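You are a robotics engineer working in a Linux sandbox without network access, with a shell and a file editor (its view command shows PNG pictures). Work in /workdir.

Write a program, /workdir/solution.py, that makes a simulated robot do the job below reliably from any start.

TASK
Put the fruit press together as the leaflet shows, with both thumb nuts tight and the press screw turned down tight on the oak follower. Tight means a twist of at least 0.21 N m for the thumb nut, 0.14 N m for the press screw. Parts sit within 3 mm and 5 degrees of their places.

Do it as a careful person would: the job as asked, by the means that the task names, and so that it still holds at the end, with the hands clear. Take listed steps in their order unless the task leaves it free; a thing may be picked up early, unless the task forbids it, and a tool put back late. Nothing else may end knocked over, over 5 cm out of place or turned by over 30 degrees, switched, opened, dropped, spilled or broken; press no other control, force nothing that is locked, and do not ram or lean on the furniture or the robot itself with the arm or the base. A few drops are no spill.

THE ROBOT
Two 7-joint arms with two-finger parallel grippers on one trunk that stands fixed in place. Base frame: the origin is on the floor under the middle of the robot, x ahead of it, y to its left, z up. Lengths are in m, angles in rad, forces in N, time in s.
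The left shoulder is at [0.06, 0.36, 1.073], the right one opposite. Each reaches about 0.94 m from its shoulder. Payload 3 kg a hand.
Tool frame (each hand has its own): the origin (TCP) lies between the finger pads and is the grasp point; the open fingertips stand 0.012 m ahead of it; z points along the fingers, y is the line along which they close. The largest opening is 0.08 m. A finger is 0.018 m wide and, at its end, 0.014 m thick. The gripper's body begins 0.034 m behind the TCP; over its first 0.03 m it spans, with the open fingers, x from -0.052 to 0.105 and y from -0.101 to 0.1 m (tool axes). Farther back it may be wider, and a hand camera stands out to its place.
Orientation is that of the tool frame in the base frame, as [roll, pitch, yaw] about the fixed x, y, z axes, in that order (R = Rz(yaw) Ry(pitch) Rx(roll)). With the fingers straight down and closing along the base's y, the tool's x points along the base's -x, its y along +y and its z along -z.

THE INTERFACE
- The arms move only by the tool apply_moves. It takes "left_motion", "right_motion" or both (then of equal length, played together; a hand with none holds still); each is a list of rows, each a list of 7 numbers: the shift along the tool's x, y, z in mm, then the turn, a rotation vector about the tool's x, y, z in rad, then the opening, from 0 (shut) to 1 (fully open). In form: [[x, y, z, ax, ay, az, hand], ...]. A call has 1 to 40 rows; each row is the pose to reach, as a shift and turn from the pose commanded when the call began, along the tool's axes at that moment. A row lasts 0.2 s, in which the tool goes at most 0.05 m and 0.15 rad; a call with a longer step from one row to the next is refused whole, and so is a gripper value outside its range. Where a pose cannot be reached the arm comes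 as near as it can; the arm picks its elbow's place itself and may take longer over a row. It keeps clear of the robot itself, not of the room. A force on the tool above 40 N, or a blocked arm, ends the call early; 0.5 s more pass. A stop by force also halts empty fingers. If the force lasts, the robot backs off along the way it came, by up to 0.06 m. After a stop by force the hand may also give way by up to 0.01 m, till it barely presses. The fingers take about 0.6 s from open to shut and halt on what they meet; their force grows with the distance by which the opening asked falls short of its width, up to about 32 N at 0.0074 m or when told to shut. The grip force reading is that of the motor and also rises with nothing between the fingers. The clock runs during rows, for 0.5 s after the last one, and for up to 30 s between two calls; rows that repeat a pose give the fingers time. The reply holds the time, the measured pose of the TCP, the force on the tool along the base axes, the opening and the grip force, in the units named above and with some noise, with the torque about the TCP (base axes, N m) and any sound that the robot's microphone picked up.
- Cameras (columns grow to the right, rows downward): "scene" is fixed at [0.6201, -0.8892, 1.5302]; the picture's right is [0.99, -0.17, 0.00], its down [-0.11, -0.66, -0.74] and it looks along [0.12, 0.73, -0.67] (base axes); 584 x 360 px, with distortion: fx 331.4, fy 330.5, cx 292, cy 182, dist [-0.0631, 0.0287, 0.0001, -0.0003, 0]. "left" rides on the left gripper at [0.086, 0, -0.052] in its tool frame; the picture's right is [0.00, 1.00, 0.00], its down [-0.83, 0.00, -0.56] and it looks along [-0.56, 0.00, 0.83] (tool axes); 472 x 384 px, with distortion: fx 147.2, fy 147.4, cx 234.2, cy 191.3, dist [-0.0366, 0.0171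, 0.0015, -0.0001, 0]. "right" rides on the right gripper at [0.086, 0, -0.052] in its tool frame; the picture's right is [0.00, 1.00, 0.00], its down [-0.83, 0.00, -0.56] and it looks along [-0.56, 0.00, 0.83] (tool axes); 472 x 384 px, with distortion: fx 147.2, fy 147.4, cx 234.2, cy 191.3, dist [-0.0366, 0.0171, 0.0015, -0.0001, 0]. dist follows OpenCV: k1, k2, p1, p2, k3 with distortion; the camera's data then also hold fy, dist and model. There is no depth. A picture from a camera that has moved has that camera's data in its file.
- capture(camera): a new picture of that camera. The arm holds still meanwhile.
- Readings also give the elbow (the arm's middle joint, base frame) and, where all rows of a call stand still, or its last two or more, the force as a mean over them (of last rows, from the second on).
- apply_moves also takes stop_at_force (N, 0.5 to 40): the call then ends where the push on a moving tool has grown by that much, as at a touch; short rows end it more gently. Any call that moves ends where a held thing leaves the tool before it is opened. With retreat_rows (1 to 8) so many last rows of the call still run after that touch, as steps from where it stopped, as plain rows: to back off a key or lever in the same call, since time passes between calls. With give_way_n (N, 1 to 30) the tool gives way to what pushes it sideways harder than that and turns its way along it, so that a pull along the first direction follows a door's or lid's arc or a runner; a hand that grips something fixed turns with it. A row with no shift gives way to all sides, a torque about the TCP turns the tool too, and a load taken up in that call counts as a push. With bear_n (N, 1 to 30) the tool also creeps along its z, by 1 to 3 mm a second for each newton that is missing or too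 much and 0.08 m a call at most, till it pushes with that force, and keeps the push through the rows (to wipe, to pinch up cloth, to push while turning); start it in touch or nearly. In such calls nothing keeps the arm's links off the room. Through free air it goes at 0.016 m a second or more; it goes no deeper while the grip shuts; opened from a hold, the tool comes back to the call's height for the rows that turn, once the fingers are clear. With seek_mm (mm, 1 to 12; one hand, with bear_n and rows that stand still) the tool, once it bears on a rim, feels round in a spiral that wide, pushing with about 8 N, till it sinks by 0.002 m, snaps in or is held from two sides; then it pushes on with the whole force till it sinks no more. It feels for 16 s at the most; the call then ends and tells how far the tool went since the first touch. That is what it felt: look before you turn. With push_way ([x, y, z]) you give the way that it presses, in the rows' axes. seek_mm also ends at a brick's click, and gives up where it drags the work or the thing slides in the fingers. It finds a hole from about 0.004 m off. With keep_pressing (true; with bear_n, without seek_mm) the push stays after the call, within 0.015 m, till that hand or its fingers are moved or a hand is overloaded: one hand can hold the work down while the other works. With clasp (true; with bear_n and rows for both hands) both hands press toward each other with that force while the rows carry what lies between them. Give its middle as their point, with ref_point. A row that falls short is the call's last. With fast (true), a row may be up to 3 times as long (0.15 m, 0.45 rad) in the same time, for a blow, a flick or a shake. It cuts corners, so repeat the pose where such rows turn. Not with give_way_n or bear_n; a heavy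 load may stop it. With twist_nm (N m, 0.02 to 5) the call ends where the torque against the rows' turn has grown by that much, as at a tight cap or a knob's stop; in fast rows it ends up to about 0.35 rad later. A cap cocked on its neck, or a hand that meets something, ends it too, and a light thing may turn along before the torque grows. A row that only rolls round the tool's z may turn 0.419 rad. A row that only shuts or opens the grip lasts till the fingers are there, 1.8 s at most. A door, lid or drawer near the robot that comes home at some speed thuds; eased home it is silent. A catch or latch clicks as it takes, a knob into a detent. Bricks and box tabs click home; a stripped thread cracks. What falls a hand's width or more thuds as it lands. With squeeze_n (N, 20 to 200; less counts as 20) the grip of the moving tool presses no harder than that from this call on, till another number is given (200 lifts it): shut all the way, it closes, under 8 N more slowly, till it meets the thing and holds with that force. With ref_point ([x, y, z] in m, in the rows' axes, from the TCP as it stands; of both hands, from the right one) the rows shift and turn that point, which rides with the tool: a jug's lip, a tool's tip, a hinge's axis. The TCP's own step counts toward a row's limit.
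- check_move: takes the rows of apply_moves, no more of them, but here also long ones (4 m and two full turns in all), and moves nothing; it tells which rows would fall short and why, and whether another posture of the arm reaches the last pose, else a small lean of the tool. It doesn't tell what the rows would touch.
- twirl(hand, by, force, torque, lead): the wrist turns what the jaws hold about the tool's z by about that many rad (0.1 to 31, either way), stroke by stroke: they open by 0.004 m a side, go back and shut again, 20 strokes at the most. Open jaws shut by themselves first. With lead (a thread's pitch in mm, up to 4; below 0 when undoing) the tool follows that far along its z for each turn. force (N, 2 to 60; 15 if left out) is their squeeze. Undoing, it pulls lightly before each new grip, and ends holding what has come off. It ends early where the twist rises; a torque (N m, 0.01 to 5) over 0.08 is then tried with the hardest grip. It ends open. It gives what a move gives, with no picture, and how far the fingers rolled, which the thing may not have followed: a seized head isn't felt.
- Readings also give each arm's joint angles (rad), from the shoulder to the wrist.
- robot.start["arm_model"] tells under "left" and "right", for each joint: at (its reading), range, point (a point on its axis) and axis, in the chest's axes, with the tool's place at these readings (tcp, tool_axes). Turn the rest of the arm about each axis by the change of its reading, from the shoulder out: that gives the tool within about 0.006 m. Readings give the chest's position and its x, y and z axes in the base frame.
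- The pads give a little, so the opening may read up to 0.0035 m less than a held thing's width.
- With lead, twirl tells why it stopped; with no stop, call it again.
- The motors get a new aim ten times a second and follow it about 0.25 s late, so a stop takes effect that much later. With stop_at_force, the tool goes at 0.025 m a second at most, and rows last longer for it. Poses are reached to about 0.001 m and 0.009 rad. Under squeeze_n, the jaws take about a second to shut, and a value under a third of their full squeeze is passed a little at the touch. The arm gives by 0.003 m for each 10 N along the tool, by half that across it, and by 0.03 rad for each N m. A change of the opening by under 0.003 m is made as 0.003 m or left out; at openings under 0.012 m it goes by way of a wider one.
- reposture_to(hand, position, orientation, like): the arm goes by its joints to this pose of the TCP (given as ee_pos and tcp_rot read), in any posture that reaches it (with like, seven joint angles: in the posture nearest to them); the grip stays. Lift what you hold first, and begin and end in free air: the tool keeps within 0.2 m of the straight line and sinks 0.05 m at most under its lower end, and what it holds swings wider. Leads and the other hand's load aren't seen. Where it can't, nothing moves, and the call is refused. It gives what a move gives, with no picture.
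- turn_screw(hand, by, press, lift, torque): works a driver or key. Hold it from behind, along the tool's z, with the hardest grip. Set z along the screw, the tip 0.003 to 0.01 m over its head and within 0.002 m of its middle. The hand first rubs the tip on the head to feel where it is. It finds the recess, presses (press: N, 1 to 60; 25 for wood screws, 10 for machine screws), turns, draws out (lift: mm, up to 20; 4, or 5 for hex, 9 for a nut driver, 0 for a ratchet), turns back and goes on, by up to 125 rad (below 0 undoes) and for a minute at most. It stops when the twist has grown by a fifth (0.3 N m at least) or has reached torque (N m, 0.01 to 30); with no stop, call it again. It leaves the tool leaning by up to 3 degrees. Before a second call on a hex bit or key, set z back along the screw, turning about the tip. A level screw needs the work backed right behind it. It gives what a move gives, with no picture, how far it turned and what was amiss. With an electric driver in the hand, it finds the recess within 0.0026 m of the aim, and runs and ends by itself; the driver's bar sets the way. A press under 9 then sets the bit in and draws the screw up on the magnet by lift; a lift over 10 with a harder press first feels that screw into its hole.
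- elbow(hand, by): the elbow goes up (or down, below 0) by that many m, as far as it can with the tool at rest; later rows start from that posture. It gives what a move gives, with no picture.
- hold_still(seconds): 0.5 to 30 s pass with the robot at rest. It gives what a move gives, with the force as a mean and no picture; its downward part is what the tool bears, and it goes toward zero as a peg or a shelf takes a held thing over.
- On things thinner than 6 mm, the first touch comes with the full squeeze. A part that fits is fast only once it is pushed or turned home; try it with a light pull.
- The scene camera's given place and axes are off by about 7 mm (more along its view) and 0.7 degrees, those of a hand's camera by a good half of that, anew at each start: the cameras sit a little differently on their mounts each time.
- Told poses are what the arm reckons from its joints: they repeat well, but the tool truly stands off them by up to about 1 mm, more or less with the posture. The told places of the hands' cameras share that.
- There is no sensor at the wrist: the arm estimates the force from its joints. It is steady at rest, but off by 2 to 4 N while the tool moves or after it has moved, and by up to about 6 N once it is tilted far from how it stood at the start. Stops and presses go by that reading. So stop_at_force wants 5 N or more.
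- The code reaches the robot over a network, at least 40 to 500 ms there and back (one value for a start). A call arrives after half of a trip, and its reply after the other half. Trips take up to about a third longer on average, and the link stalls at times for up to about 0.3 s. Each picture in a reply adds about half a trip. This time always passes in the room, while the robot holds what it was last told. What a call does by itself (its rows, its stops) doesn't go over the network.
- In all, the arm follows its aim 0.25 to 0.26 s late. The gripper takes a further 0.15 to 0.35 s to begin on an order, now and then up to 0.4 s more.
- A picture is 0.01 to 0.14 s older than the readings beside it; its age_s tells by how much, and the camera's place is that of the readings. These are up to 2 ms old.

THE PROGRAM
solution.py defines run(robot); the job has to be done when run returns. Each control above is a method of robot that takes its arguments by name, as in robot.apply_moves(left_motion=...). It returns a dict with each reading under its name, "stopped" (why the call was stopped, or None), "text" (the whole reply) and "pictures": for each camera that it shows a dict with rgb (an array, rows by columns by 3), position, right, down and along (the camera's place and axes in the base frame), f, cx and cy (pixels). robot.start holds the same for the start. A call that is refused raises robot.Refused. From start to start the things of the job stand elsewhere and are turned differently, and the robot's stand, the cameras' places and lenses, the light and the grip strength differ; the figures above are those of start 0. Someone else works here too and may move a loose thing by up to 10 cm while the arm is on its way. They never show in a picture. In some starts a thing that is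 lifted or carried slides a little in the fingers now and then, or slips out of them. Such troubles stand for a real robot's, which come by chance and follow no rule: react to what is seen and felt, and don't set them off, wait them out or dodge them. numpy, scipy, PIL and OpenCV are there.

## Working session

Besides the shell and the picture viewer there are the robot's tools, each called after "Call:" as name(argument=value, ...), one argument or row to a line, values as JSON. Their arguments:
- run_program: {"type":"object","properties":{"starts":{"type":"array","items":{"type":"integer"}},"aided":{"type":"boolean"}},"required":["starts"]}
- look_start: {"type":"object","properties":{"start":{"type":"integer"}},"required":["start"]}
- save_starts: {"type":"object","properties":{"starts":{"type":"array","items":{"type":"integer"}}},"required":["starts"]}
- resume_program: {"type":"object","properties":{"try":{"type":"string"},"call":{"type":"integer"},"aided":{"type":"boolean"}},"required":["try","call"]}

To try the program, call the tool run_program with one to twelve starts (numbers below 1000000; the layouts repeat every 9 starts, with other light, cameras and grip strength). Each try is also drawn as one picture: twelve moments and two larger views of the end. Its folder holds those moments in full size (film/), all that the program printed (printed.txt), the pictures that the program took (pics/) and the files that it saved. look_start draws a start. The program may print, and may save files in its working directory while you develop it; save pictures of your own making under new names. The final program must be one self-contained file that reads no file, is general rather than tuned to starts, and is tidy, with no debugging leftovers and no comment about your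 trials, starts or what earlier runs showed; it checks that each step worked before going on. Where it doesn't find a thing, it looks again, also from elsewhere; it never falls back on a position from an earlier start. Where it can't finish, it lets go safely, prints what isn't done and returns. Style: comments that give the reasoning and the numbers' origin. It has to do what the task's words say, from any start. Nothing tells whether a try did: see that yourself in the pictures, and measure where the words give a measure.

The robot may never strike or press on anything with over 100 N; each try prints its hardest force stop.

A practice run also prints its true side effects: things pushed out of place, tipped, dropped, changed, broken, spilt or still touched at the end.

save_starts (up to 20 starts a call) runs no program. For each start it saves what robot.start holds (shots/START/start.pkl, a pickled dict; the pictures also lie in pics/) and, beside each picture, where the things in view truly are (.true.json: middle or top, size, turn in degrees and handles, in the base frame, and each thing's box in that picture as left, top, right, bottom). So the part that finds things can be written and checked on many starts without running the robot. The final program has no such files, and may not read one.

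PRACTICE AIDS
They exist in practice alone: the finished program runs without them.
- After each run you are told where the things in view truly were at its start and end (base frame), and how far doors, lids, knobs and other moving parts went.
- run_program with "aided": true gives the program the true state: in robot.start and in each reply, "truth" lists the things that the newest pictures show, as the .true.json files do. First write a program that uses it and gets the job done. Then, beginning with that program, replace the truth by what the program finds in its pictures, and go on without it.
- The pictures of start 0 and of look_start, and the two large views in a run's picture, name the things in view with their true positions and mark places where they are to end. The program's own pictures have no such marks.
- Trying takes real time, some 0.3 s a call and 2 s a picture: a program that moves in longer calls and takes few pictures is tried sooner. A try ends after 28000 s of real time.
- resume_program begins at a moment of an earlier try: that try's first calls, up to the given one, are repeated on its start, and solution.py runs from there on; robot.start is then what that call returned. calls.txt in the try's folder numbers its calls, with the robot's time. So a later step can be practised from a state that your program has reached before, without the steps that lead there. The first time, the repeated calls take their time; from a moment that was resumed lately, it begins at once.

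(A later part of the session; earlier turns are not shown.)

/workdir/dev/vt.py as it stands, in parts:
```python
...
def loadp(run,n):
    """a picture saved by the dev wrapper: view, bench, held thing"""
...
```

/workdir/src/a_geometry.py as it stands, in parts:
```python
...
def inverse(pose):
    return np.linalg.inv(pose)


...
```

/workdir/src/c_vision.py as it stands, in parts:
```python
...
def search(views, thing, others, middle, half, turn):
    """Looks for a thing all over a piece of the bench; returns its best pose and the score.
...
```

```bash
cd /workdir; grep -E "twirl|=====|inspect|felt press|adopt" runs/020_start7/log.txt | sed -n '/tighten thumb nut 1/,$p' | cut -c1-160 | grep -v adopt; grep -E "twirl|=====|inspect|felt press" runs/020_start2/log.txt | sed -n '/tighten thumb nut 1/,$p' | cut -c1-160 | (head -14; echo; tail -22); grep twirl runs/020_start7/calls.txt | head -3
```

```text
[506 906] ===== tighten thumb nut 1 of 2
[512 983]    twirl l 0  [0.6836, 0.107, 0.9512] [-0.7, -0.2, -0.7] 0.0456 0.1  {'fingers rolled': 18.85, 'strokes': 7}
[513 1047]    twirl l 0  [0.6837, 0.1066, 0.9487] [-0.8, -0.7, 0.0] 0.0456 0.1  {'fingers rolled': 15.533, 'strokes': 6}
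[514 1119]    twirl l 0  [0.6824, 0.108, 0.9489] [1.0, -1.5, 0.0] 0.0456 0.1  {'fingers rolled': 15.708, 'strokes': 7}
[515 1182]    twirl l 0  [0.684, 0.1062, 0.9484] [1.1, -1.2, 0.0] 0.0456 0.2  {'fingers rolled': 12.566, 'strokes': 6}
[516 1245]    twirl l 0  [0.6836, 0.1067, 0.949] [0.7, 0.6, -0.2] 0.0461 0.0 the twist at the wrist rose to the torque asked for {'fingers rolled': 8.238, 'stro
[517 1253]    twirl l 0  [0.6835, 0.107, 0.949] [0.5, -1.5, -0.1] 0.0449 0.1  {'fingers rolled': 0.995, 'strokes': 1}
[518 1268]    twirl l 0  [0.6836, 0.107, 0.949] [1.3, -2.0, -0.3] 0.0451 0.1 the twist at the wrist rose to the torque asked for {'fingers rolled': 0.524, 'stro
[519 1276]    twirl l 0  [0.684, 0.1071, 0.9491] [0.3, 0.3, 1.1] 0.0449 0.1  {'fingers rolled': 0.995, 'strokes': 1}
[521 1277] inspect thumb nut [ 0.1 -0.9  0.2] [ 1. -2. -0.]
[521 1277] ===== tighten thumb nut 1 of 2
[526 1351]    twirl l 0  [0.6819, 0.1076, 0.947] [-1.0, -0.9, 0.8] 0.0456 0.1  {'fingers rolled': 15.533, 'strokes': 7}
[527 1401]    twirl l 0  [0.6834, 0.1064, 0.9477] [-1.1, -0.9, 0.6] 0.0457 0.0 the twist at the wrist rose to the torque asked for {'fingers rolled': 6.545, 'st
[528 1417]    twirl l 0  [0.6826, 0.1057, 0.9479] [0.9, -0.3, -0.8] 0.0454 0.2  {'fingers rolled': 0.995, 'strokes': 2}
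[529 1479]    twirl l 0  [0.6839, 0.1062, 0.9482] [-0.9, 1.0, -0.2] 0.0456 0.0  {'fingers rolled': 14.486, 'strokes': 6}
[530 1516]    twirl l 0  [0.6833, 0.107, 0.9487] [2.2, 0.4, -0.5] 0.0457 0.0 the twist at the wrist rose to the torque asked for {'fingers rolled': 3.403, 'stro
[531 1528]    twirl l 0  [0.6833, 0.107, 0.9488] [0.5, -0.5, -1.4] 0.0449 0.1 the twist at the wrist rose to the torque asked for {'fingers rolled': 0.035, 'str
[533 1530] inspect thumb nut [ 1.1 -0.7 -0.2] [1. 1. 0.]
[533 1530] ===== tighten thumb nut 2 of 2
[539 1606]    twirl r 0  [0.6648, -0.1424, 0.9474] [-0.8, 2.0, 1.4] 0.0449 0.1  {'fingers rolled': 18.326, 'strokes': 7}
[540 1668]    twirl r 0  [0.6647, -0.1423, 0.9439] [-0.4, 4.2, 0.5] 0.0449 0.1  {'fingers rolled': 15.882, 'strokes': 6}
[541 1735]    twirl r 0  [0.6647, -0.1429, 0.9441] [-0.5, 0.6, 1.6] 0.0449 0.0 the twist at the wrist rose to the torque asked for {'fingers rolled': 6.72, 'str
[542 1743]    twirl r 0  [0.6648, -0.1426, 0.944] [0.6, 3.6, 1.2] 0.0449 0.0  {'fingers rolled': 0.995, 'strokes': 1}
[543 1755]    twirl r 0  [0.6652, -0.1427, 0.944] [-1.1, 2.7, -0.1] 0.0449 0.1 the twist at the wrist rose to the torque asked for {'fingers rolled': 0.035, 'st
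[544 1763]    twirl r 0  [0.6649, -0.1425, 0.944] [-1.6, 1.1, 0.5] 0.0451 0.0  {'fingers rolled': 0.995, 'strokes': 1}
[545 1828]    twirl r 0  [0.6652, -0.143, 0.9454] [1.2, 2.6, -0.9] 0.0452 0.0  {'fingers rolled': 13.282, 'strokes': 6}
[546 1899]    twirl r 0  [0.6643, -0.1431, 0.9485] [-0.2, 2.6, 1.4] 0.0456 0.1  {'fingers rolled': 15.359, 'strokes': 6}
[548 1900] inspect thumb nut [-1.5  1.8  3.5] [-1. -0.  0.]
[548 1900] ===== tighten thumb nut 2 of 2
[553 1972]    twirl r 0  [0.6642, -0.1441, 0.9494] [-0.7, 3.0, 1.5] 0.0456 0.1  {'fingers rolled': 15.359, 'strokes': 6}
[554 2034]    twirl r 0  [0.6643, -0.143, 0.9491] [1.1, 3.6, 0.5] 0.0461 0.1 the twist at the wrist rose to the torque asked for {'fingers rolled': 7.714, 'stro
[555 2042]    twirl r 0  [0.6644, -0.1434, 0.9492] [2.3, 2.6, 0.7] 0.0449 0.1  {'fingers rolled': 0.995, 'strokes': 1}
[556 2091]    twirl r 0  [0.6648, -0.1429, 0.9501] [1.0, 4.4, 0.4] 0.0447 0.0 the twist at the wrist rose to the torque asked for {'fingers rolled': 5.114, 'str
[557 2104]    twirl r 0  [0.6649, -0.1429, 0.9501] [1.2, 3.0, -0.5] 0.0451 0.0 the twist at the wrist rose to the torque asked for {'fingers rolled': 0.017, 'st
[559 2105] inspect thumb nut [ 0.1  2.2 -0.9] [ 0.  0. -0.]
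[559 2105] ===== put in press screw 1 of 1
[571 2130] felt press screw True [-1.1  1.3 17.1] [1. 4. 5.]
[572 2138]    twirl l 0  [0.6742, -0.0177, 1.0126] [1.0, 0.9, -0.8] 0.0665 0.0  {'fingers rolled': 3.142, 'strokes': 2}
[574 2139] inspect press screw [-0.1  0.3 15.1] [ -1.  -5. -52.]
[574 2139] ===== tighten press screw 1 of 1
[581 2220]    twirl r 0  [0.6725, -0.0177, 1.0036] [1.0, 3.0, 1.1] 0.0663 0.0  {'fingers rolled': 17.802, 'strokes': 7}
[582 2254]    twirl r 0  [0.6735, -0.0185, 1.0016] [0.4, 2.6, 0.5] 0.0665 0.1 the twist at the wrist rose to the torque asked for {'fingers rolled': 4.084, 'str
[583 2267]    twirl r 0  [0.6734, -0.0184, 1.0016] [-0.2, 2.2, 0.1] 0.0644 0.1 the twist at the wrist rose to the torque asked for {'fingers rolled': 0.017, 'st
[585 2268] inspect press screw [-0.1  0.2  0.4] [ -4.  -1. 103.]
[384 711] ===== tighten thumb nut 1 of 2
[390 788]    twirl l 0  [0.7168, 0.1257, 0.9505] [0.5, -0.5, 1.7] 0.0447 0.0  {'fingers rolled': 18.675, 'strokes': 7}
[391 852]    twirl l 0  [0.7167, 0.1255, 0.9473] [0.8, 1.6, 0.7] 0.0447 0.1  {'fingers rolled': 15.708, 'strokes': 6}
[392 908]    twirl l 0  [0.7167, 0.1253, 0.9468] [-0.1, 1.5, 1.8] 0.0447 0.1 the twist at the wrist rose to the torque asked for {'fingers rolled': 6.336, 'stro
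[393 917]    twirl l 0  [0.7165, 0.1252, 0.9469] [1.4, 1.1, 1.4] 0.045 0.0  {'fingers rolled': 0.995, 'strokes': 1}
[394 948]    twirl l 0  [0.7164, 0.1256, 0.947] [0.5, 0.7, 1.5] 0.0447 0.1 the twist at the wrist rose to the torque asked for {'fingers rolled': 4.555, 'stroke
[395 971]    twirl l 0  [0.7168, 0.1255, 0.9472] [-0.4, -0.5, 0.2] 0.0447 0.0  {'fingers rolled': 0.995, 'strokes': 3}
[396 1004]    twirl l 0  [0.7169, 0.1252, 0.9473] [0.5, 1.4, 1.1] 0.045 0.1 the twist at the wrist rose to the torque asked for {'fingers rolled': 0.611, 'strok
[397 1012]    twirl l 0  [0.7164, 0.1251, 0.9474] [1.2, 0.5, 1.9] 0.0447 0.1  {'fingers rolled': 0.995, 'strokes': 1}
[398 1075]    twirl l 0  [0.7168, 0.1262, 0.9477] [0.5, 0.5, 2.0] 0.0445 0.1 the twist at the wrist rose to the torque asked for {'fingers rolled': 6.336, 'stro
[399 1083]    twirl l 0  [0.717, 0.1257, 0.9477] [0.7, 1.5, 1.3] 0.045 0.0  {'fingers rolled': 0.995, 'strokes': 1}
[401 1084] inspect thumb nut [-0.1 -0.2  0.1] [ 0. -3.  0.]
[401 1084] ===== tighten thumb nut 1 of 2
[406 1105]    twirl l 0  [0.7165, 0.1265, 0.9465] [0.8, 0.7, 0.5] 0.046 0.0 the twist at the wrist rose to the torque asked for {'fingers rolled': 0.367, 'strok

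[499 3294]    twirl r 0  [0.6411, -0.1131, 0.9444] [0.3, -1.4, 0.7] 0.0452 0.1  {'fingers rolled': 0.995, 'strokes': 1}
[500 3333]    twirl r 0  [0.6411, -0.113, 0.9445] [2.4, -1.0, 0.3] 0.0458 0.2 the twist at the wrist rose to the torque asked for {'fingers rolled': 4.73, 'stro
[501 3342]    twirl r 0  [0.6413, -0.1131, 0.9445] [1.1, -1.0, 0.3] 0.045 0.0  {'fingers rolled': 0.995, 'strokes': 1}
[503 3343] inspect thumb nut [-1.1 -1.7 -0.5] [-1. -2.  0.]
[503 3343] ===== tighten thumb nut 2 of 2
[508 3389]    twirl r 0  [0.641, -0.1131, 0.9448] [2.5, -1.0, 0.5] 0.0452 0.0 the twist at the wrist rose to the torque asked for {'fingers rolled': 4.346, 'str
[509 3397]    twirl r 0  [0.6412, -0.113, 0.9446] [1.4, -1.0, -0.6] 0.045 0.1  {'fingers rolled': 0.995, 'strokes': 1}
[510 3428]    twirl r 0  [0.641, -0.1129, 0.9448] [0.4, -1.5, -1.0] 0.0447 0.1 the twist at the wrist rose to the torque asked for {'fingers rolled': 4.032, 'st
[511 3443]    twirl r 0  [0.6405, -0.1126, 0.9451] [0.4, -1.5, 0.2] 0.045 0.1  {'fingers rolled': 0.995, 'strokes': 2}
[512 3505]    twirl r 0  [0.6409, -0.113, 0.9458] [0.4, -1.5, 0.6] 0.0452 0.1  {'fingers rolled': 9.966, 'strokes': 7}
[513 3568]    twirl r 0  [0.6409, -0.1135, 0.9448] [0.3, -0.4, 0.7] 0.0455 0.1 the twist at the wrist rose to the torque asked for {'fingers rolled': 8.744, 'st
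[514 3582]    twirl r 0  [0.6409, -0.1135, 0.9448] [1.3, -1.2, 1.4] 0.0445 0.1 the twist at the wrist rose to the torque asked for {'fingers rolled': 0.192, 'st
[516 3583] inspect thumb nut [-0.2  0.   1.1] [-2. -1.  0.]
[516 3583] ===== put in press screw 1 of 1
[527 3603] felt press screw True [-1.4  0.2 17.5] [-5.  5. -0.]
[528 3621]    twirl l 0  [0.679, 0.0056, 1.0126] [2.2, 0.0, 1.9] 0.0663 0.0  {'fingers rolled': 3.142, 'strokes': 3}
[530 3622] inspect press screw [ 0.3  0.8 13.7] [-1. -5. 46.]
[530 3622] ===== tighten press screw 1 of 1
[535 3693]    twirl l 0  [0.6791, 0.0057, 1.0019] [0.7, 2.0, 1.8] 0.0663 0.1  {'fingers rolled': 18.5, 'strokes': 7}
[536 3728]    twirl l 0  [0.6788, 0.0055, 1.0001] [1.8, -0.1, 3.2] 0.0668 0.1 the twist at the wrist rose to the torque asked for {'fingers rolled': 3.211, 'str
[537 3741]    twirl l 0  [0.6788, 0.0057, 1.0001] [0.1, 0.9, 2.0] 0.0658 0.0 the twist at the wrist rose to the torque asked for {'fingers rolled': 0.035, 'stro
[539 3742] inspect press screw [0.1 0.  0.1] [ -2.  -4. 100.]
512 983.1 s twirl
513 1046.6 s twirl
514 1118.6 s twirl
```

View /workdir/runs/020_start7/film.png

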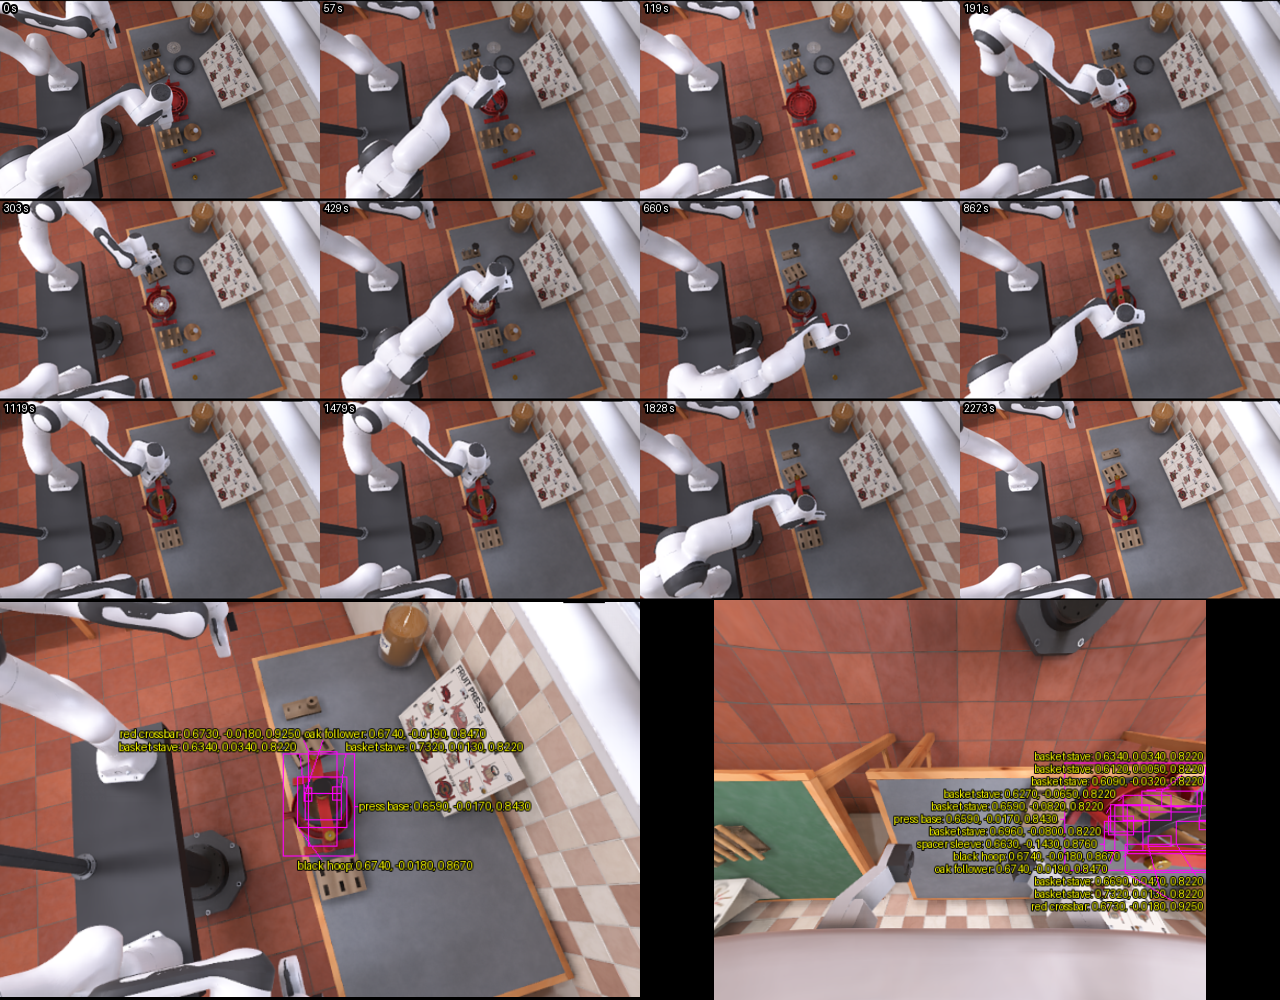

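```bash
cd /workdir; for n in 0 1 2 3 5 6 7 8; do echo -n "$n: "; grep -B3 "lower stave" runs/020_start$n/log.txt | grep -E "apply . 1 " | awk '{printf "%s%s ", $4,$NF}'; grep -m1 "search base" runs/020_start$n/log.txt | cut -c1-100; done; grep "search base" runs/020_start4/log.txt | head -3;  grep "search base" runs/020_start7/log.txt | head -3; grep -B3 -A2 -E "slipped" runs/020_start[56]/log.txt | cut -c16-200; python3 dev/v.py -s 1.6 020_start4 2 4 020_start7 2 4
```

```text
0: l31.8 l32.1 l31.2 l31.7 l31.9 l32.9 r32.1 r32.0 r32.1 r32.1 r32.5 [4 6] search base [ 0.7624 -0.0448  0.74  ] 0.14 up [0. 0. 1.] score 0.34
1: l31.9 l31.9 l32.2 l32.4 l32.0 l31.7 r31.8 r31.7 r32.2 r31.8 r32.1 [4 5] search base [0.7744 0.1193 0.74  ] 0.09 up [0. 0. 1.] score 0.44
2: l44.1 l43.8 l43.8 l44.1 l44.3 l44.4 r44.2 r43.9 r43.8 r44.3 r43.7 [4 4] search base [0.817  0.0189 0.74  ] -0.15 up [0. 0. 1.] score 0.54
3: l28.4 l27.8 l27.8 l28.0 l27.5 l27.9 r27.7 r27.9 r27.6 r27.8 r28.1 [4 4] search base [ 0.8252 -0.1315  0.74  ] -0.10 up [0. 0. 1.] score 0.50
5: l43.8 l43.6 l44.1 l43.8 l44.3 l44.4 l44.6 r43.6 r43.8 r44.0 r43.7 r44.1 [4 4] search base [ 0.7942 -0.0853  0.74  ] -0.24 up [0. 0. 1.] score 0.43
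6: l28.5 l28.1 l27.8 l27.7 l28.3 l27.7 r28.6 r28.1 r27.8 r28.2 r28.1 [4 4] search base [ 0.7902 -0.0759  0.74  ] -0.08 up [0. 0. 1.] score 0.56
7: l28.8 l29.6 l29.2 l28.8 l28.9 l29.4 r28.9 r29.0 r28.6 r28.7 r29.0 [4 5] search base [ 0.754  -0.0146  0.74  ] -0.05 up [0. 0. 1.] score 0.29
8: l33.2 l32.8 l33.3 l33.1 l33.5 l32.9 r32.4 r32.9 r32.7 r33.1 r33.2 [4 5] search base [0.8222 0.1214 0.74  ] 0.22 up [0. 0. 1.] score 0.43
[4 4] search base [0.7814 0.001  0.74  ] 0.18 up [0. 0. 1.] score 0.30
[10 16] search base [0.7815 0.0012 0.74  ] 0.18 up [0. 0. 1.] score 0.30
[16 28] search base [0.7815 0.0008 0.74  ] 0.18 up [0. 0. 1.] score 0.29
[4 5] search base [ 0.754  -0.0146  0.74  ] -0.05 up [0. 0. 1.] score 0.29
[10 17] search base [ 0.7547 -0.0137  0.74  ] -0.05 up [0. 0. 1.] score 0.30
[42 112] search base [ 0.6738 -0.0185  0.7401] -0.08 up [0. 0. 1.] score 0.66
/log.txt-[73 178] lower stave [-0.0431 -0.0497  0.03  ] [ 0.627 -0.106  0.866 -1.021  0.     0.   ]
/log.txt-[74 180]    apply l 21  [0.684, 0.2139, 0.9379] [0.5, 0.7, 0.0] 0.0 33.8 stopped in row 4 (left hand): the held thing left the tool;  
/log.txt-[74 180] adopt [  57.3  319.6  -51.3 -434.6    0.4    0. ]
/log.txt:[74 180] !!!!! Mishap the stave slipped out of the fingers
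/log.txt-[74 180] ===== put in stave 2 of 11
/log.txt-[75 183]    apply l 12  [0.6647, 0.2195, 0.9907] [1.2, 1.0, 0.5] 0.08 0.1  

/log.txt-[114 256] lower stave [-0.0094  0.0651  0.03  ] [ 0.691 -0.006  0.869 -0.165  0.444 -0.074]
/log.txt-[115 257]    apply l 25  [0.7424, 0.1602, 0.9412] [2.6, 0.7, -2.0] 0.0 33.8 stopped in row 4 (left hand): the held thing left the tool;  
/log.txt-[115 257] adopt [   51.8   166.    -50.7 -1289.2  -394.5  -377.3]
/log.txt:[115 257] !!!!! Mishap the stave slipped out of the fingers
/log.txt-[115 257] ===== put in stave 4 of 11
/log.txt-[116 261]    apply l 14  [0.7246, 0.1652, 0.9903] [1.8, 0.0, 0.1] 0.0796 0.1  

/log.txt-[176 377] lower stave [ 0.0554 -0.0356  0.03  ] [ 0.726 -0.121  0.868  0.691 -0.173 -0.143]
/log.txt-[177 379]    apply r 18  [0.634, -0.3116, 0.9491] [0.7, 1.1, 0.3] 0.0 34.2 stopped in row 4 (right hand): the held thing left the tool; 
/log.txt-[177 379] adopt [ -92.3 -190.4  -41.8  762.7  145.6  -78.9]
/log.txt:[177 379] !!!!! Mishap the stave slipped out of the fingers
/log.txt-[177 379] ===== put in stave 7 of 11
/log.txt-[178 383]    apply r 14  [0.6158, -0.316, 0.9905] [0.8, 0.8, 0.1] 0.08 0.1  

/log.txt-[217 448] lower stave [ 0.0273 -0.0599  0.03  ] [ 0.691 -0.137  0.866  0.12   0.     0.   ]
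/log.txt-[218 452]    apply r 21  [0.7049, -0.1923, 1.0667] [-0.5, -0.5, 0.6] 0.0 33.9 stopped in row 15 (right hand): the held thing left the tool {'heard': 'thud'}
/log.txt-[218 452] adopt [ 13.9 -55.7  77.5 381.   -5.1  -3.2]
/log.txt:[218 452] !!!!! Mishap the stave slipped out of the fingers
/log.txt-[218 452] ===== put in stave 9 of 11
/log.txt-[219 454]    apply r 6  [0.7179, -0.3275, 0.9905] [-0.2, 1.6, 2.0] 0.0794 0.0  

/log.txt-[260 536] lower follower [-0.      0.      0.0475] [ 0.688 -0.068  0.895  0.988  0.124  0.188]
/log.txt-[261 538]    apply r 21  [0.8669, -0.3168, 1.0193] [0.6, 0.2, 0.5] 0.0 22.0 stopped in row 7 (right hand): the held thing left the tool; 
/log.txt-[261 538] adopt [ 179.1 -248.6   15.  -460.3   73.1  -74.9]
/log.txt:[261 538] !!!!! Mishap the follower slipped out of the fingers
/log.txt-[261 538] ===== put in follower 1 of 1
/log.txt-[262 540]    apply r 6  [0.8452, -0.3193, 0.9905] [0.1, 1.0, 0.9] 0.0798 0.0  
```

View /workdir/tmp/a.png

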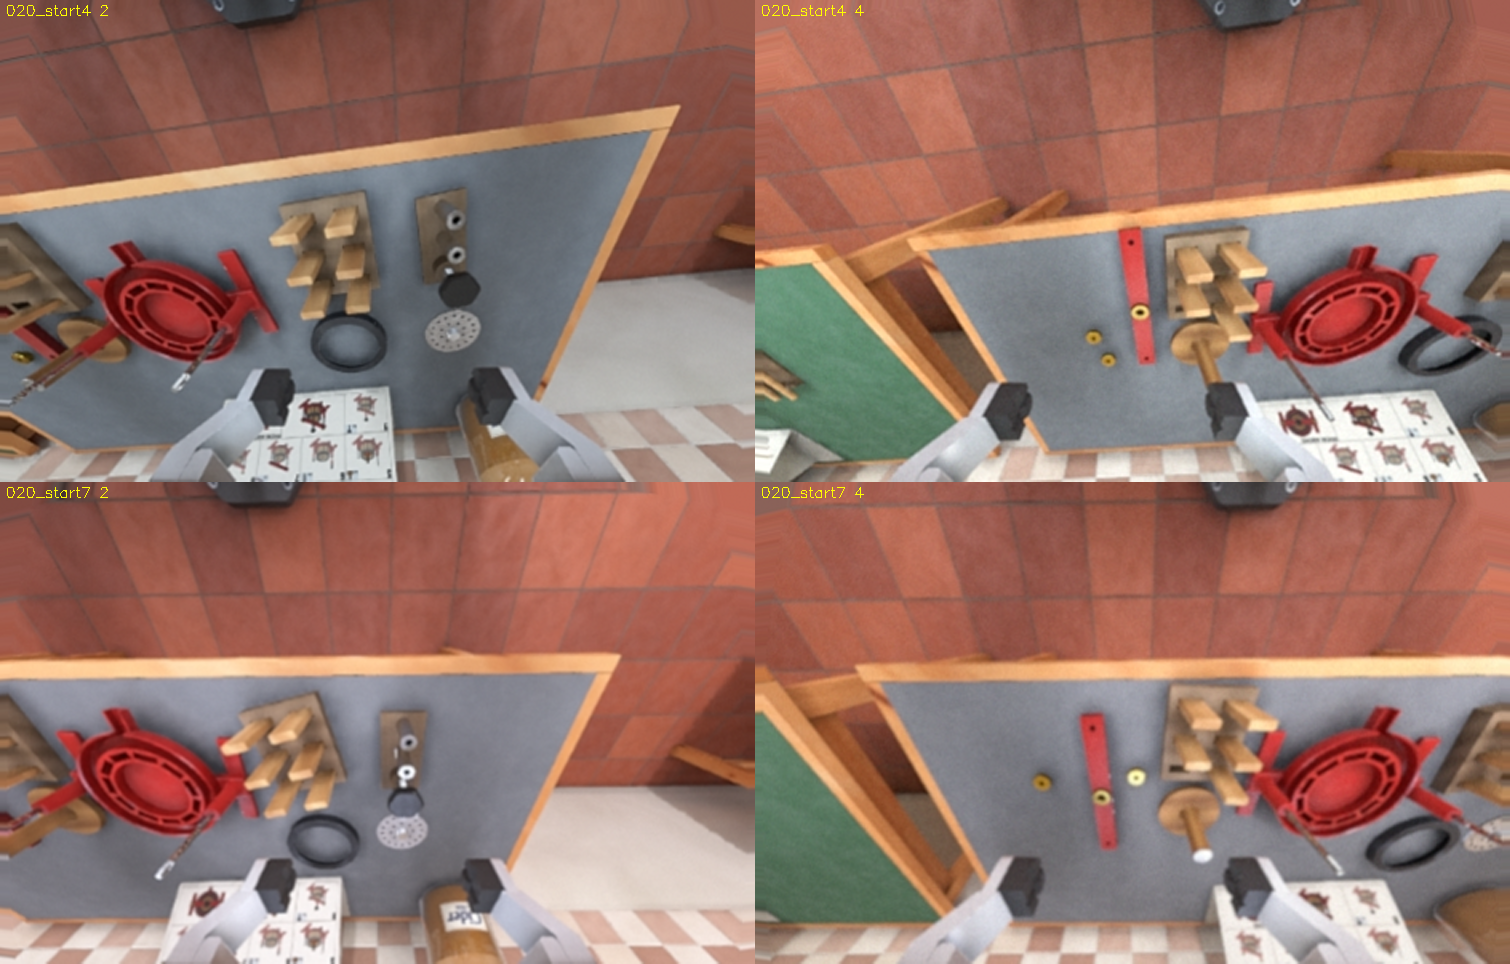

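```bash
cd /workdir; sed -n '/^\[115 /,/^\[135 /p' runs/020_start5/log.txt | grep -v apply | cut -c1-120; sed -n '/^\[218 /,/^\[236 /p' runs/020_start5/log.txt | cut -c1-120;  sed -n '/^\[261 /,/^\[268 /p' runs/020_start6/log.txt | grep -v apply | cut -c1-120; python3 dev/v.py -s 1.6 020_start5 117 220 020_start6 263 020_start5 76
```

```text
[115 257] adopt [   51.8   166.    -50.7 -1289.2  -394.5  -377.3]
[115 257] !!!!! Mishap the stave slipped out of the fingers
[115 257] ===== put in stave 4 of 11
[117 261] look l drift [ 0.1  0.2  0.1 -0.3  3.2  2.6]
[117 261] settle rack [0.4 0.  0. ] [ 0.  0. -2.] 0.54
[117 261] search rack [0.6881 0.1825 0.7402] 0.11 up [0. 0. 1.] score 0.54
[117 261] take stave left [ 0.684  0.216  0.847 -1.458  0.051 -0.447]
[119 267] look l drift [-0.   0.2 -0.1  0.8  2.3 -3.8]
[119 267] settle rack [-0.4  0.2  0. ] [0. 0. 2.] 0.40
[119 267] !!!!! Mishap the stave is no longer where it was
[119 267] ===== put in stave 4 of 11
[119 267] take stave left [ 0.632  0.21   0.847 -1.456  0.051 -0.447]
[121 272] look l drift [-0.3 -0.1 -0.3 -1.1  1.2 -1.9]
[121 272] settle rack [-0.   0.4  0. ] [ 0.  0. -0.] 0.49
[121 272] !!!!! Mishap the stave is no longer where it was
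[121 272] ===== put in stave 4 of 11
[121 272] take stave left [ 0.742  0.161  0.847 -1.456  0.051 -0.447]
[123 276] look l drift [ 0.1  0.3  0.1 -0.9  1.3 -1.9]
[123 276] settle rack [ 0.4 -0.5  0. ] [ 0.  0. -0.] 0.57
[127 281] look l drift [ 0.3 -0.  -0.   0.5 -4.4 -0.5]
[127 281] lower stave [-0.0094  0.0651  0.03  ] [ 0.691 -0.006  0.869 -0.165  0.444 -0.074]
[129 287] look l drift [-0.   0.3  0.2 -1.2 -0.6 -3.8]
[129 287] settle base [0.3 0.1 0. ] [ 0.  0. -1.] 0.63
[129 287] inhand stave [ 0.2 -0.2 -0.1] [-2. -1. -0.]
[131 294] felt stave False [-0.2 -0.4 24.2] [-2.  2. -2.]
[132 294] look l drift [ 0.2  0.3 -0.2 -2.2  0.3 -6.8]
[132 294] settle base [-0.1 -0.2  0. ] [ 0.  0. -0.] 0.65
[132 294] inhand stave [-0. -0.  0.] [-0. -0.  0.]
[134 299] felt stave False [ 0.4 -0.4 -0.1] [-3. -7.  6.]
[218 452]    apply r 21  [0.7049, -0.1923, 1.0667] [-0.5, -0.5, 0.6] 0.0 33.9 stopped in row 15 (right hand): the held t
[218 452] adopt [ 13.9 -55.7  77.5 381.   -5.1  -3.2]
[218 452] !!!!! Mishap the stave slipped out of the fingers
[218 452] ===== put in stave 9 of 11
[219 454]    apply r 6  [0.7179, -0.3275, 0.9905] [-0.2, 1.6, 2.0] 0.0794 0.0  
[220 454] look r drift [-0.1 -0.3  0.3 -0.3 -1.5 -3.8]
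[220 454] settle rack [0.4 0.1 0. ] [0. 0. 1.] 0.71
[220 454] search rack [ 0.683  -0.3493  0.7402] -0.11 up [0. 0. 1.] score 0.71
[220 454] search stave [ 0.6046 -0.4085  0.7402] -0.00 up [0. 0. 1.] score 0.17
[221 459]    apply r 13  [0.7373, -0.3441, 0.9907] [0.2, -0.2, 0.1] 0.0794 0.1  
[222 459] look r drift [ 0.1  0.3  0.5  3.7  1.6 -0. ]
[222 459] settle rack [-0.   0.2  0. ] [0. 0. 1.] 0.68
[222 459] search rack [ 0.683  -0.349   0.7402] -0.11 up [0. 0. 1.] score 0.68
[222 459] search stave [ 0.6778 -0.3768  0.7402] -0.14 up [0. 0. 1.] score 0.23
[223 465]    apply r 16  [0.7572, -0.3283, 0.9907] [-0.9, 0.4, 1.0] 0.0794 0.1  
[224 465] look r drift [-0.2  0.2  0.5 -2.3  1.6 -2. ]
[224 465] settle rack [-0.1  0.1  0. ] [0. 0. 0.] 0.67
[224 465] search rack [ 0.6829 -0.349   0.7402] -0.11 up [0. 0. 1.] score 0.67
[224 465] search stave [ 0.9049 -0.3302  0.7402] -1.03 up [0. 0. 1.] score 0.26
[225 473]    apply r 19  [0.6724, -0.1451, 0.9899] [-1.1, -1.2, 0.2] 0.0794 0.1  
[226 473] look r drift [-0.4 -0.2 -0.3 -3.   1.2  2.3]
[226 473] search stave [ 0.5926 -0.316   0.7402] 0.14 up [0. 0. 1.] score 0.42
[226 473] take stave right [ 0.593 -0.316  0.836  1.712  0.     0.   ]
[227 477]    apply r 14  [0.5928, -0.3162, 0.8823] [0.0, 0.3, 0.9] 0.0236 0.1  
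[228 477] look r drift [ 0.2 -0.2  0.1  0.3 -4.4 -1.6]
[228 477] settle stave [4.5 0.9 0. ] [   0.    0. -173.] 0.32
[229 479]    apply r 3  [0.5974, -0.3146, 0.8618] [0.5, 0.1, 0.6] 0.0236 0.1  
[230 481]    apply r 6 F [0.5969, -0.3143, 0.8363] [-0.4, 1.6, 0.7] 0.0236 0.0  
[231 482]    apply r 1  [0.5968, -0.3143, 0.8364] [-0.5, 1.6, 0.7] 0.0 33.3  
[232 483]    apply r 1  [0.5968, -0.3143, 0.8364] [-0.4, 1.6, 0.7] 0.0239 0.0  
[232 483] !!!!! Mishap the fingers did not close on the stave
[232 483] ===== put in stave 9 of 11
[232 483] take stave right [ 0.597 -0.315  0.836  1.539  0.     0.   ]
[233 486]    apply r 10  [0.5974, -0.3142, 0.8822] [-2.0, 0.6, 0.1] 0.0239 0.1  
[234 486] look r drift [ 0.4  0.4  0.   2.2  0.4 -0. ]
[234 486] settle stave [-3.3  0.4  0. ] [  0.   0. -24.] 0.35
[235 488]    apply r 2  [0.5927, -0.3147, 0.8622] [0.0, 0.8, 1.9] 0.0239 0.0  
[236 489]    apply r 6 F [0.5927, -0.3146, 0.8359] [-0.3, -0.1, 1.9] 0.0239 0.0  
[261 538] adopt [ 179.1 -248.6   15.  -460.3   73.1  -74.9]
[261 538] !!!!! Mishap the follower slipped out of the fingers
[261 538] ===== put in follower 1 of 1
[263 540] look r drift [ 0.1 -0.1  0.4  0.2  1.5 -3.4]
[263 540] search follower [ 0.8689 -0.3299  0.7401] 0.00 up [0. 0. 1.] score 0.50
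[263 540] take follower right [ 0.868 -0.331  0.848  0.524  0.195  0.112]
[265 543] look r drift [ 0.3 -0.7 -0.1 -2.6 -1.5  2.6]
[265 543] settle follower [-0.7  0.3  0. ] [0. 0. 0.] 0.54
```

View /workdir/tmp/a.png

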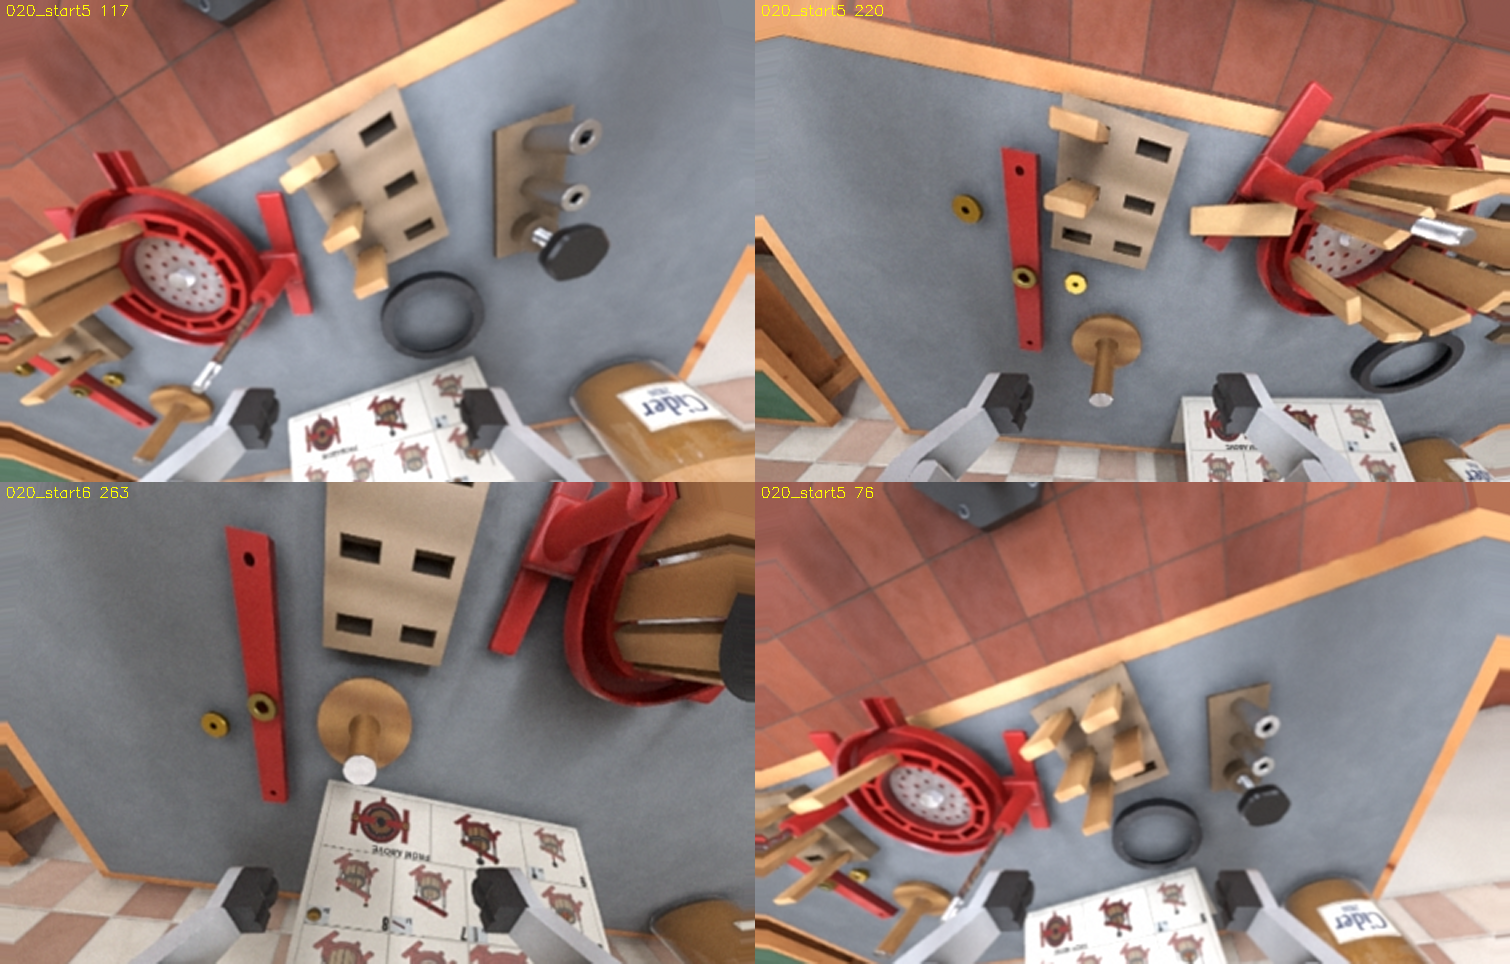

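```bash
cd /workdir; cat >> dev/vt.py <<'E'
import re
def d6(A,B):
    M=inverse(A)@B; return f'{(M[:3,3]*1e3).round(1)} {(Rotation.from_matrix(M[:3,:3]).as_rotvec()*1e3).round()}'
def events(run,pat):
    return [(int(l[1:].split()[0]),l.split('] ',1)[1].strip()) for l in open(glob.glob(f'/workdir/runs/{run}/log.txt')[0]) if re.search(pat,l)]
E
cat > tmp/x.py <<'E'
exec(open('/workdir/dev/vt.py').read())
rows=[]
for run in sys.argv[1:]:
    ev=events(run,r'\] (lower|inhand) '); ims=[]
    for (a,x),(b,y) in zip(ev,ev[1:]):
        if x.startswith('lower stave') and y.startswith('inhand'):
            v0,v1=loadp(run,a)[0],loadp(run,b)[0]; c=int(v0.centre[0])
            ims+= [v0.image[160:290,c-16:c+16],v1.image[160:290,c-16:c+16],np.zeros((130,3,3))]
    im=np.hstack(ims); rows.append(np.pad(im,((0,2),(0,67*11-im.shape[1]),(0,0))))
cv2.imwrite('tmp/a.png',cv2.resize(np.vstack(rows)[:,:,::-1].astype(np.uint8),None,fx=2.2,fy=2.2,interpolation=cv2.INTER_CUBIC))
E
python3 tmp/x.py 020_start0 020_start5 020_start6
```

```text
(no output)
```

View /workdir/tmp/a.png

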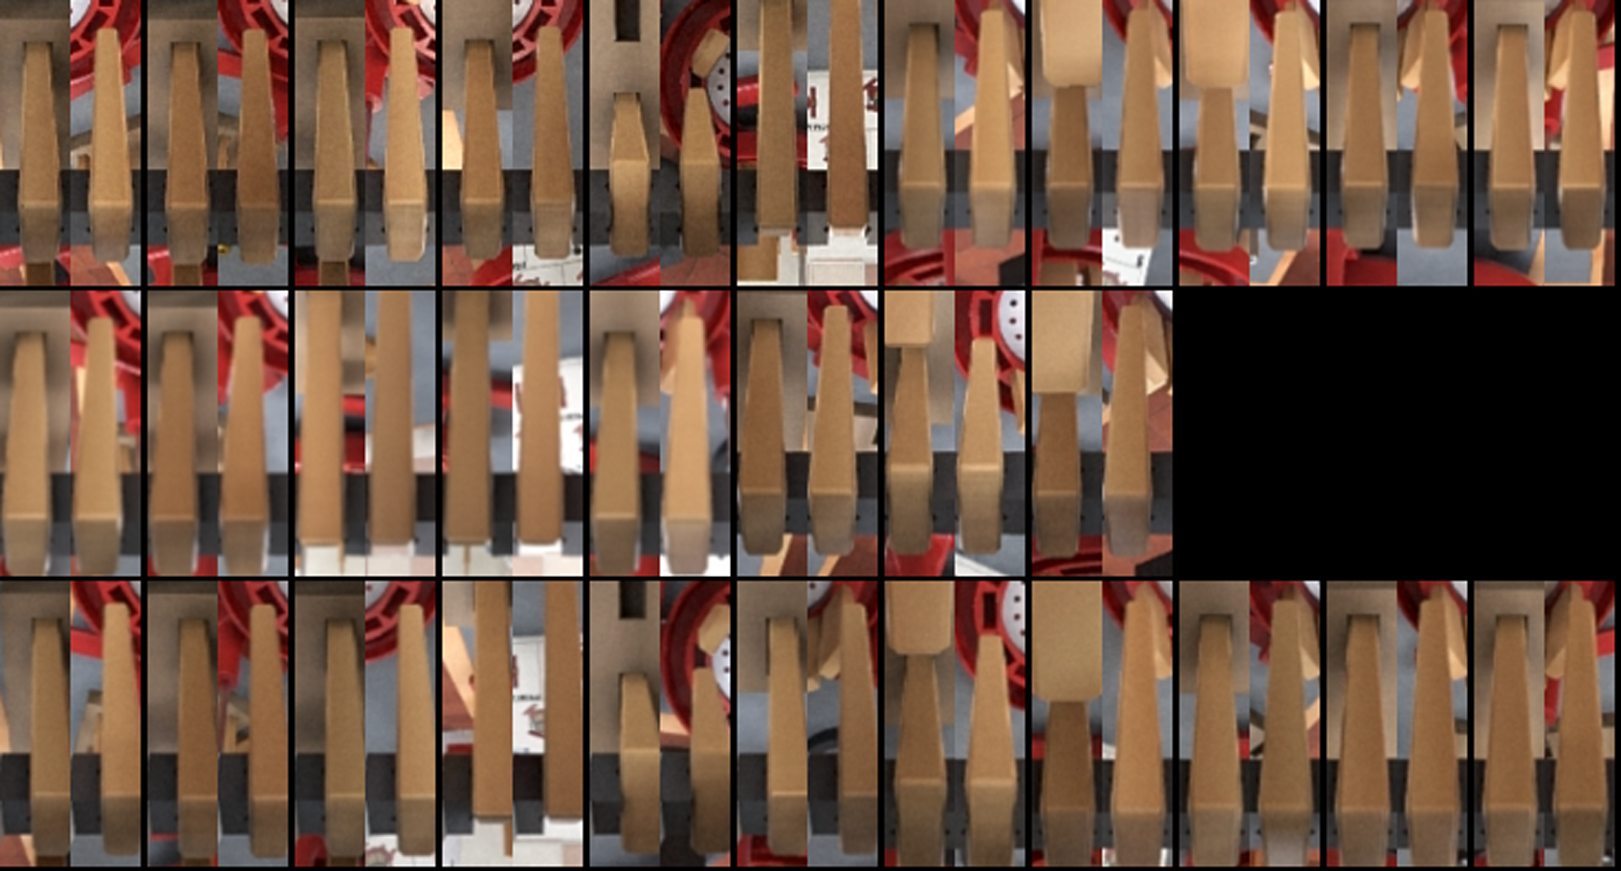

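```bash
cd /workdir; python3 dev/v.py -s 2.4 -c 3 -z 125,80,345,300 -o 020_start2 251 265 293 314 327 331; sed -n '/===== put in crossbar/,/tighten/p' runs/020_start7/log.txt | grep -E "felt|settle base|inspect|lower|search" | cut -c1-100 | head -70
```

```text
[300 597] lower crossbar [ 0.    -0.     0.172] [ 0.676 -0.02   0.926  1.496  0.     0.   ]
[302 602] settle base [-1.4  3.1  0. ] [0. 0. 0.] 0.30
[302 602] settle base [-1.5  3.1  0. ] [  0.   0. -87.] 0.04
[302 602] search base [0.8059 0.021  0.7401] 2.23 up [0. 0. 1.] score 0.03
[311 621] lower crossbar [ 0.    -0.     0.172] [ 0.676 -0.021  0.927  1.496  0.006  0.075]
[313 626] settle base [-2.   1.6  0. ] [  0.   0. -37.] 0.17
[313 626] settle base [-1.2  3.6  0. ] [ 0.  0. 64.] 0.04
[313 626] search base [0.8091 0.0069 0.7401] 2.06 up [0. 0. 1.] score 0.03
[322 645] lower crossbar [ 0.    -0.     0.172] [ 0.676 -0.021  0.927  1.496  0.006  0.075]
[324 650] settle base [-1.8  1.6  0. ] [  0.   0. -18.] 0.17
[324 650] settle base [-1.4  2.8  0. ] [ 0.  0. 74.] 0.03
[324 650] search base [0.8112 0.0041 0.7401] 2.03 up [0. 0. 1.] score 0.03
[334 675] lower crossbar [ 0.    -0.     0.172] [ 0.676 -0.019  0.927  1.496 -0.011 -0.15 ]
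[337 684] settle base [-1.4  2.7  0. ] [ 0.  0. -1.] 0.42
[339 689] felt crossbar True [0.6 0.  0.2] [ 2.  0. -3.]
[342 692] inspect crossbar [ 1.  -0.1  0.5] [ 2.  2. -6.]
[348 702] lower thumb nut [0.     0.125  0.1898] [0.683 0.107 0.946 0.71  0.057 0.049]
[350 708] settle base [-2.8 -1.6  0. ] [  0.   0. -18.] 0.43
[352 712] felt thumb nut True [0.2 0.5 7.8] [-1.  5.  3.]
[355 714] inspect thumb nut [-0.1  0.7  7.9] [2. 0. 0.]
[361 725] lower thumb nut [ 0.     -0.125   0.1898] [ 0.66  -0.143  0.945  1.215  0.     0.   ]
[363 730] settle base [3.8 3.3 0. ] [ 0.  0. 19.] 0.51
[365 734] felt thumb nut True [ 0.1 -0.9 16.7] [-5. -2. -4.]
[367 735] settle base [-1.3  0.4  0. ] [ 0.  0. -1.] 0.49
[369 739] felt thumb nut True [ 0.5  0.1 16.4] [2. 4. 5.]
[371 740] settle base [ 0.8 -0.3  0. ] [0. 0. 1.] 0.52
[373 743] felt thumb nut True [ 1.3 -0.8 16.3] [ 6. -3. -4.]
[375 744] settle base [-0.3 -0.2  0. ] [0. 0. 0.] 0.56
[377 748] felt thumb nut True [ 1.5  0.1 16.4] [-4. -1.  5.]
[379 749] settle base [0.2 0.4 0. ] [ 0.  0. -0.] 0.55
[381 752] felt thumb nut True [ 0.3  0.8 16.2] [-5. -2. -3.]
[383 753] settle base [-0.4 -0.1  0. ] [0. 0. 0.] 0.51
[385 757] felt thumb nut True [-0.7  0.4 16.4] [ 2.  4. -4.]
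[387 758] settle base [ 0.2 -0.   0. ] [0. 0. 1.] 0.53
[389 761] felt thumb nut True [-0.5  0.1 16.2] [ 8. -2.  4.]
[391 762] settle base [-0.4 -0.2  0. ] [0. 0. 0.] 0.52
[393 766] felt thumb nut True [-0.6 -1.6 14.7] [-6. -0.  3.]
[395 767] settle base [1.1 0.3 0. ] [  0.   0. -13.] 0.52
[397 770] felt thumb nut True [ 1.  -0.7 15.9] [ 2.  4. -2.]
[399 772] settle base [-0.4  0.1  0. ] [0. 0. 4.] 0.52
[401 775] felt thumb nut True [ 2.3 -0.2 16. ] [-6. -0. -6.]
[403 776] settle base [ 0.5 -0.2  0. ] [0. 0. 4.] 0.55
[405 780] felt thumb nut True [ 1.7  1.6 16.1] [ 8. -2.  0.]
[407 781] settle base [-1.1  0.   0. ] [ 0.  0. -0.] 0.50
[409 784] felt thumb nut True [ 0.6  1.7 16. ] [-5. -2.  8.]
[411 786] settle base [ 1.1 -0.1  0. ] [0. 0. 4.] 0.51
[413 789] felt thumb nut True [-1.   1.3 15.9] [ 2.  4. -4.]
[415 790] settle base [-1.2  0.   0. ] [ 0.  0. -1.] 0.52
[417 794] felt thumb nut True [-1.5  0.7 16.2] [-0. -7. -3.]
[419 795] settle base [1.  0.3 0. ] [  0.   0. -12.] 0.52
[421 799] felt thumb nut True [-1.3 -1.5 14.9] [-3. -2. -2.]
[423 800] settle base [-0.3 -0.5  0. ] [ 0.  0. 18.] 0.52
[425 804] felt thumb nut True [-0.9 -1.2 14.7] [5. 4. 1.]
[427 804] settle base [0.7 0.6 0. ] [  0.   0. -15.] 0.55
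[429 808] felt thumb nut True [ 0.1 -2.1 15.3] [-2.  0.  8.]
[431 809] settle base [-0.6 -0.   0. ] [0. 0. 3.] 0.54
[433 813] felt thumb nut True [ 1.1 -1.6 15.6] [-2.  0. -4.]
[443 830] lower thumb nut [ 0.     -0.125   0.1898] [ 0.665 -0.141  0.946  1.228  0.05   0.141]
[445 834] settle base [-0.3 -0.2  0. ] [0. 0. 1.] 0.52
[447 838] felt thumb nut True [ 0.2 -0.1 16.2] [-3. -2. -2.]
[449 839] settle base [1.  0.3 0. ] [0. 0. 3.] 0.55
[451 843] felt thumb nut True [ 0.1  0.3 16.4] [-4. -1.  3.]
[453 844] settle base [-0.1 -0.2  0. ] [0. 0. 2.] 0.53
[455 847] felt thumb nut True [ 1.  -0.8 16.3] [4. 1. 1.]
[457 848] settle base [-0.3  0.2  0. ] [0. 0. 1.] 0.53
[459 852] felt thumb nut True [ 0.6  0.9 16.3] [4. 1. 0.]
[461 853] settle base [-1.3 -0.1  0. ] [ 0.  0. -1.] 0.52
[463 856] felt thumb nut True [-0.4  0.3 16.2] [-9. -0.  0.]
[465 857] settle base [0.3 0.2 0. ] [ 0.  0. -3.] 0.53
[467 861] felt thumb nut True [-0.5  0.9 16.3] [ 5.  0. -4.]
```

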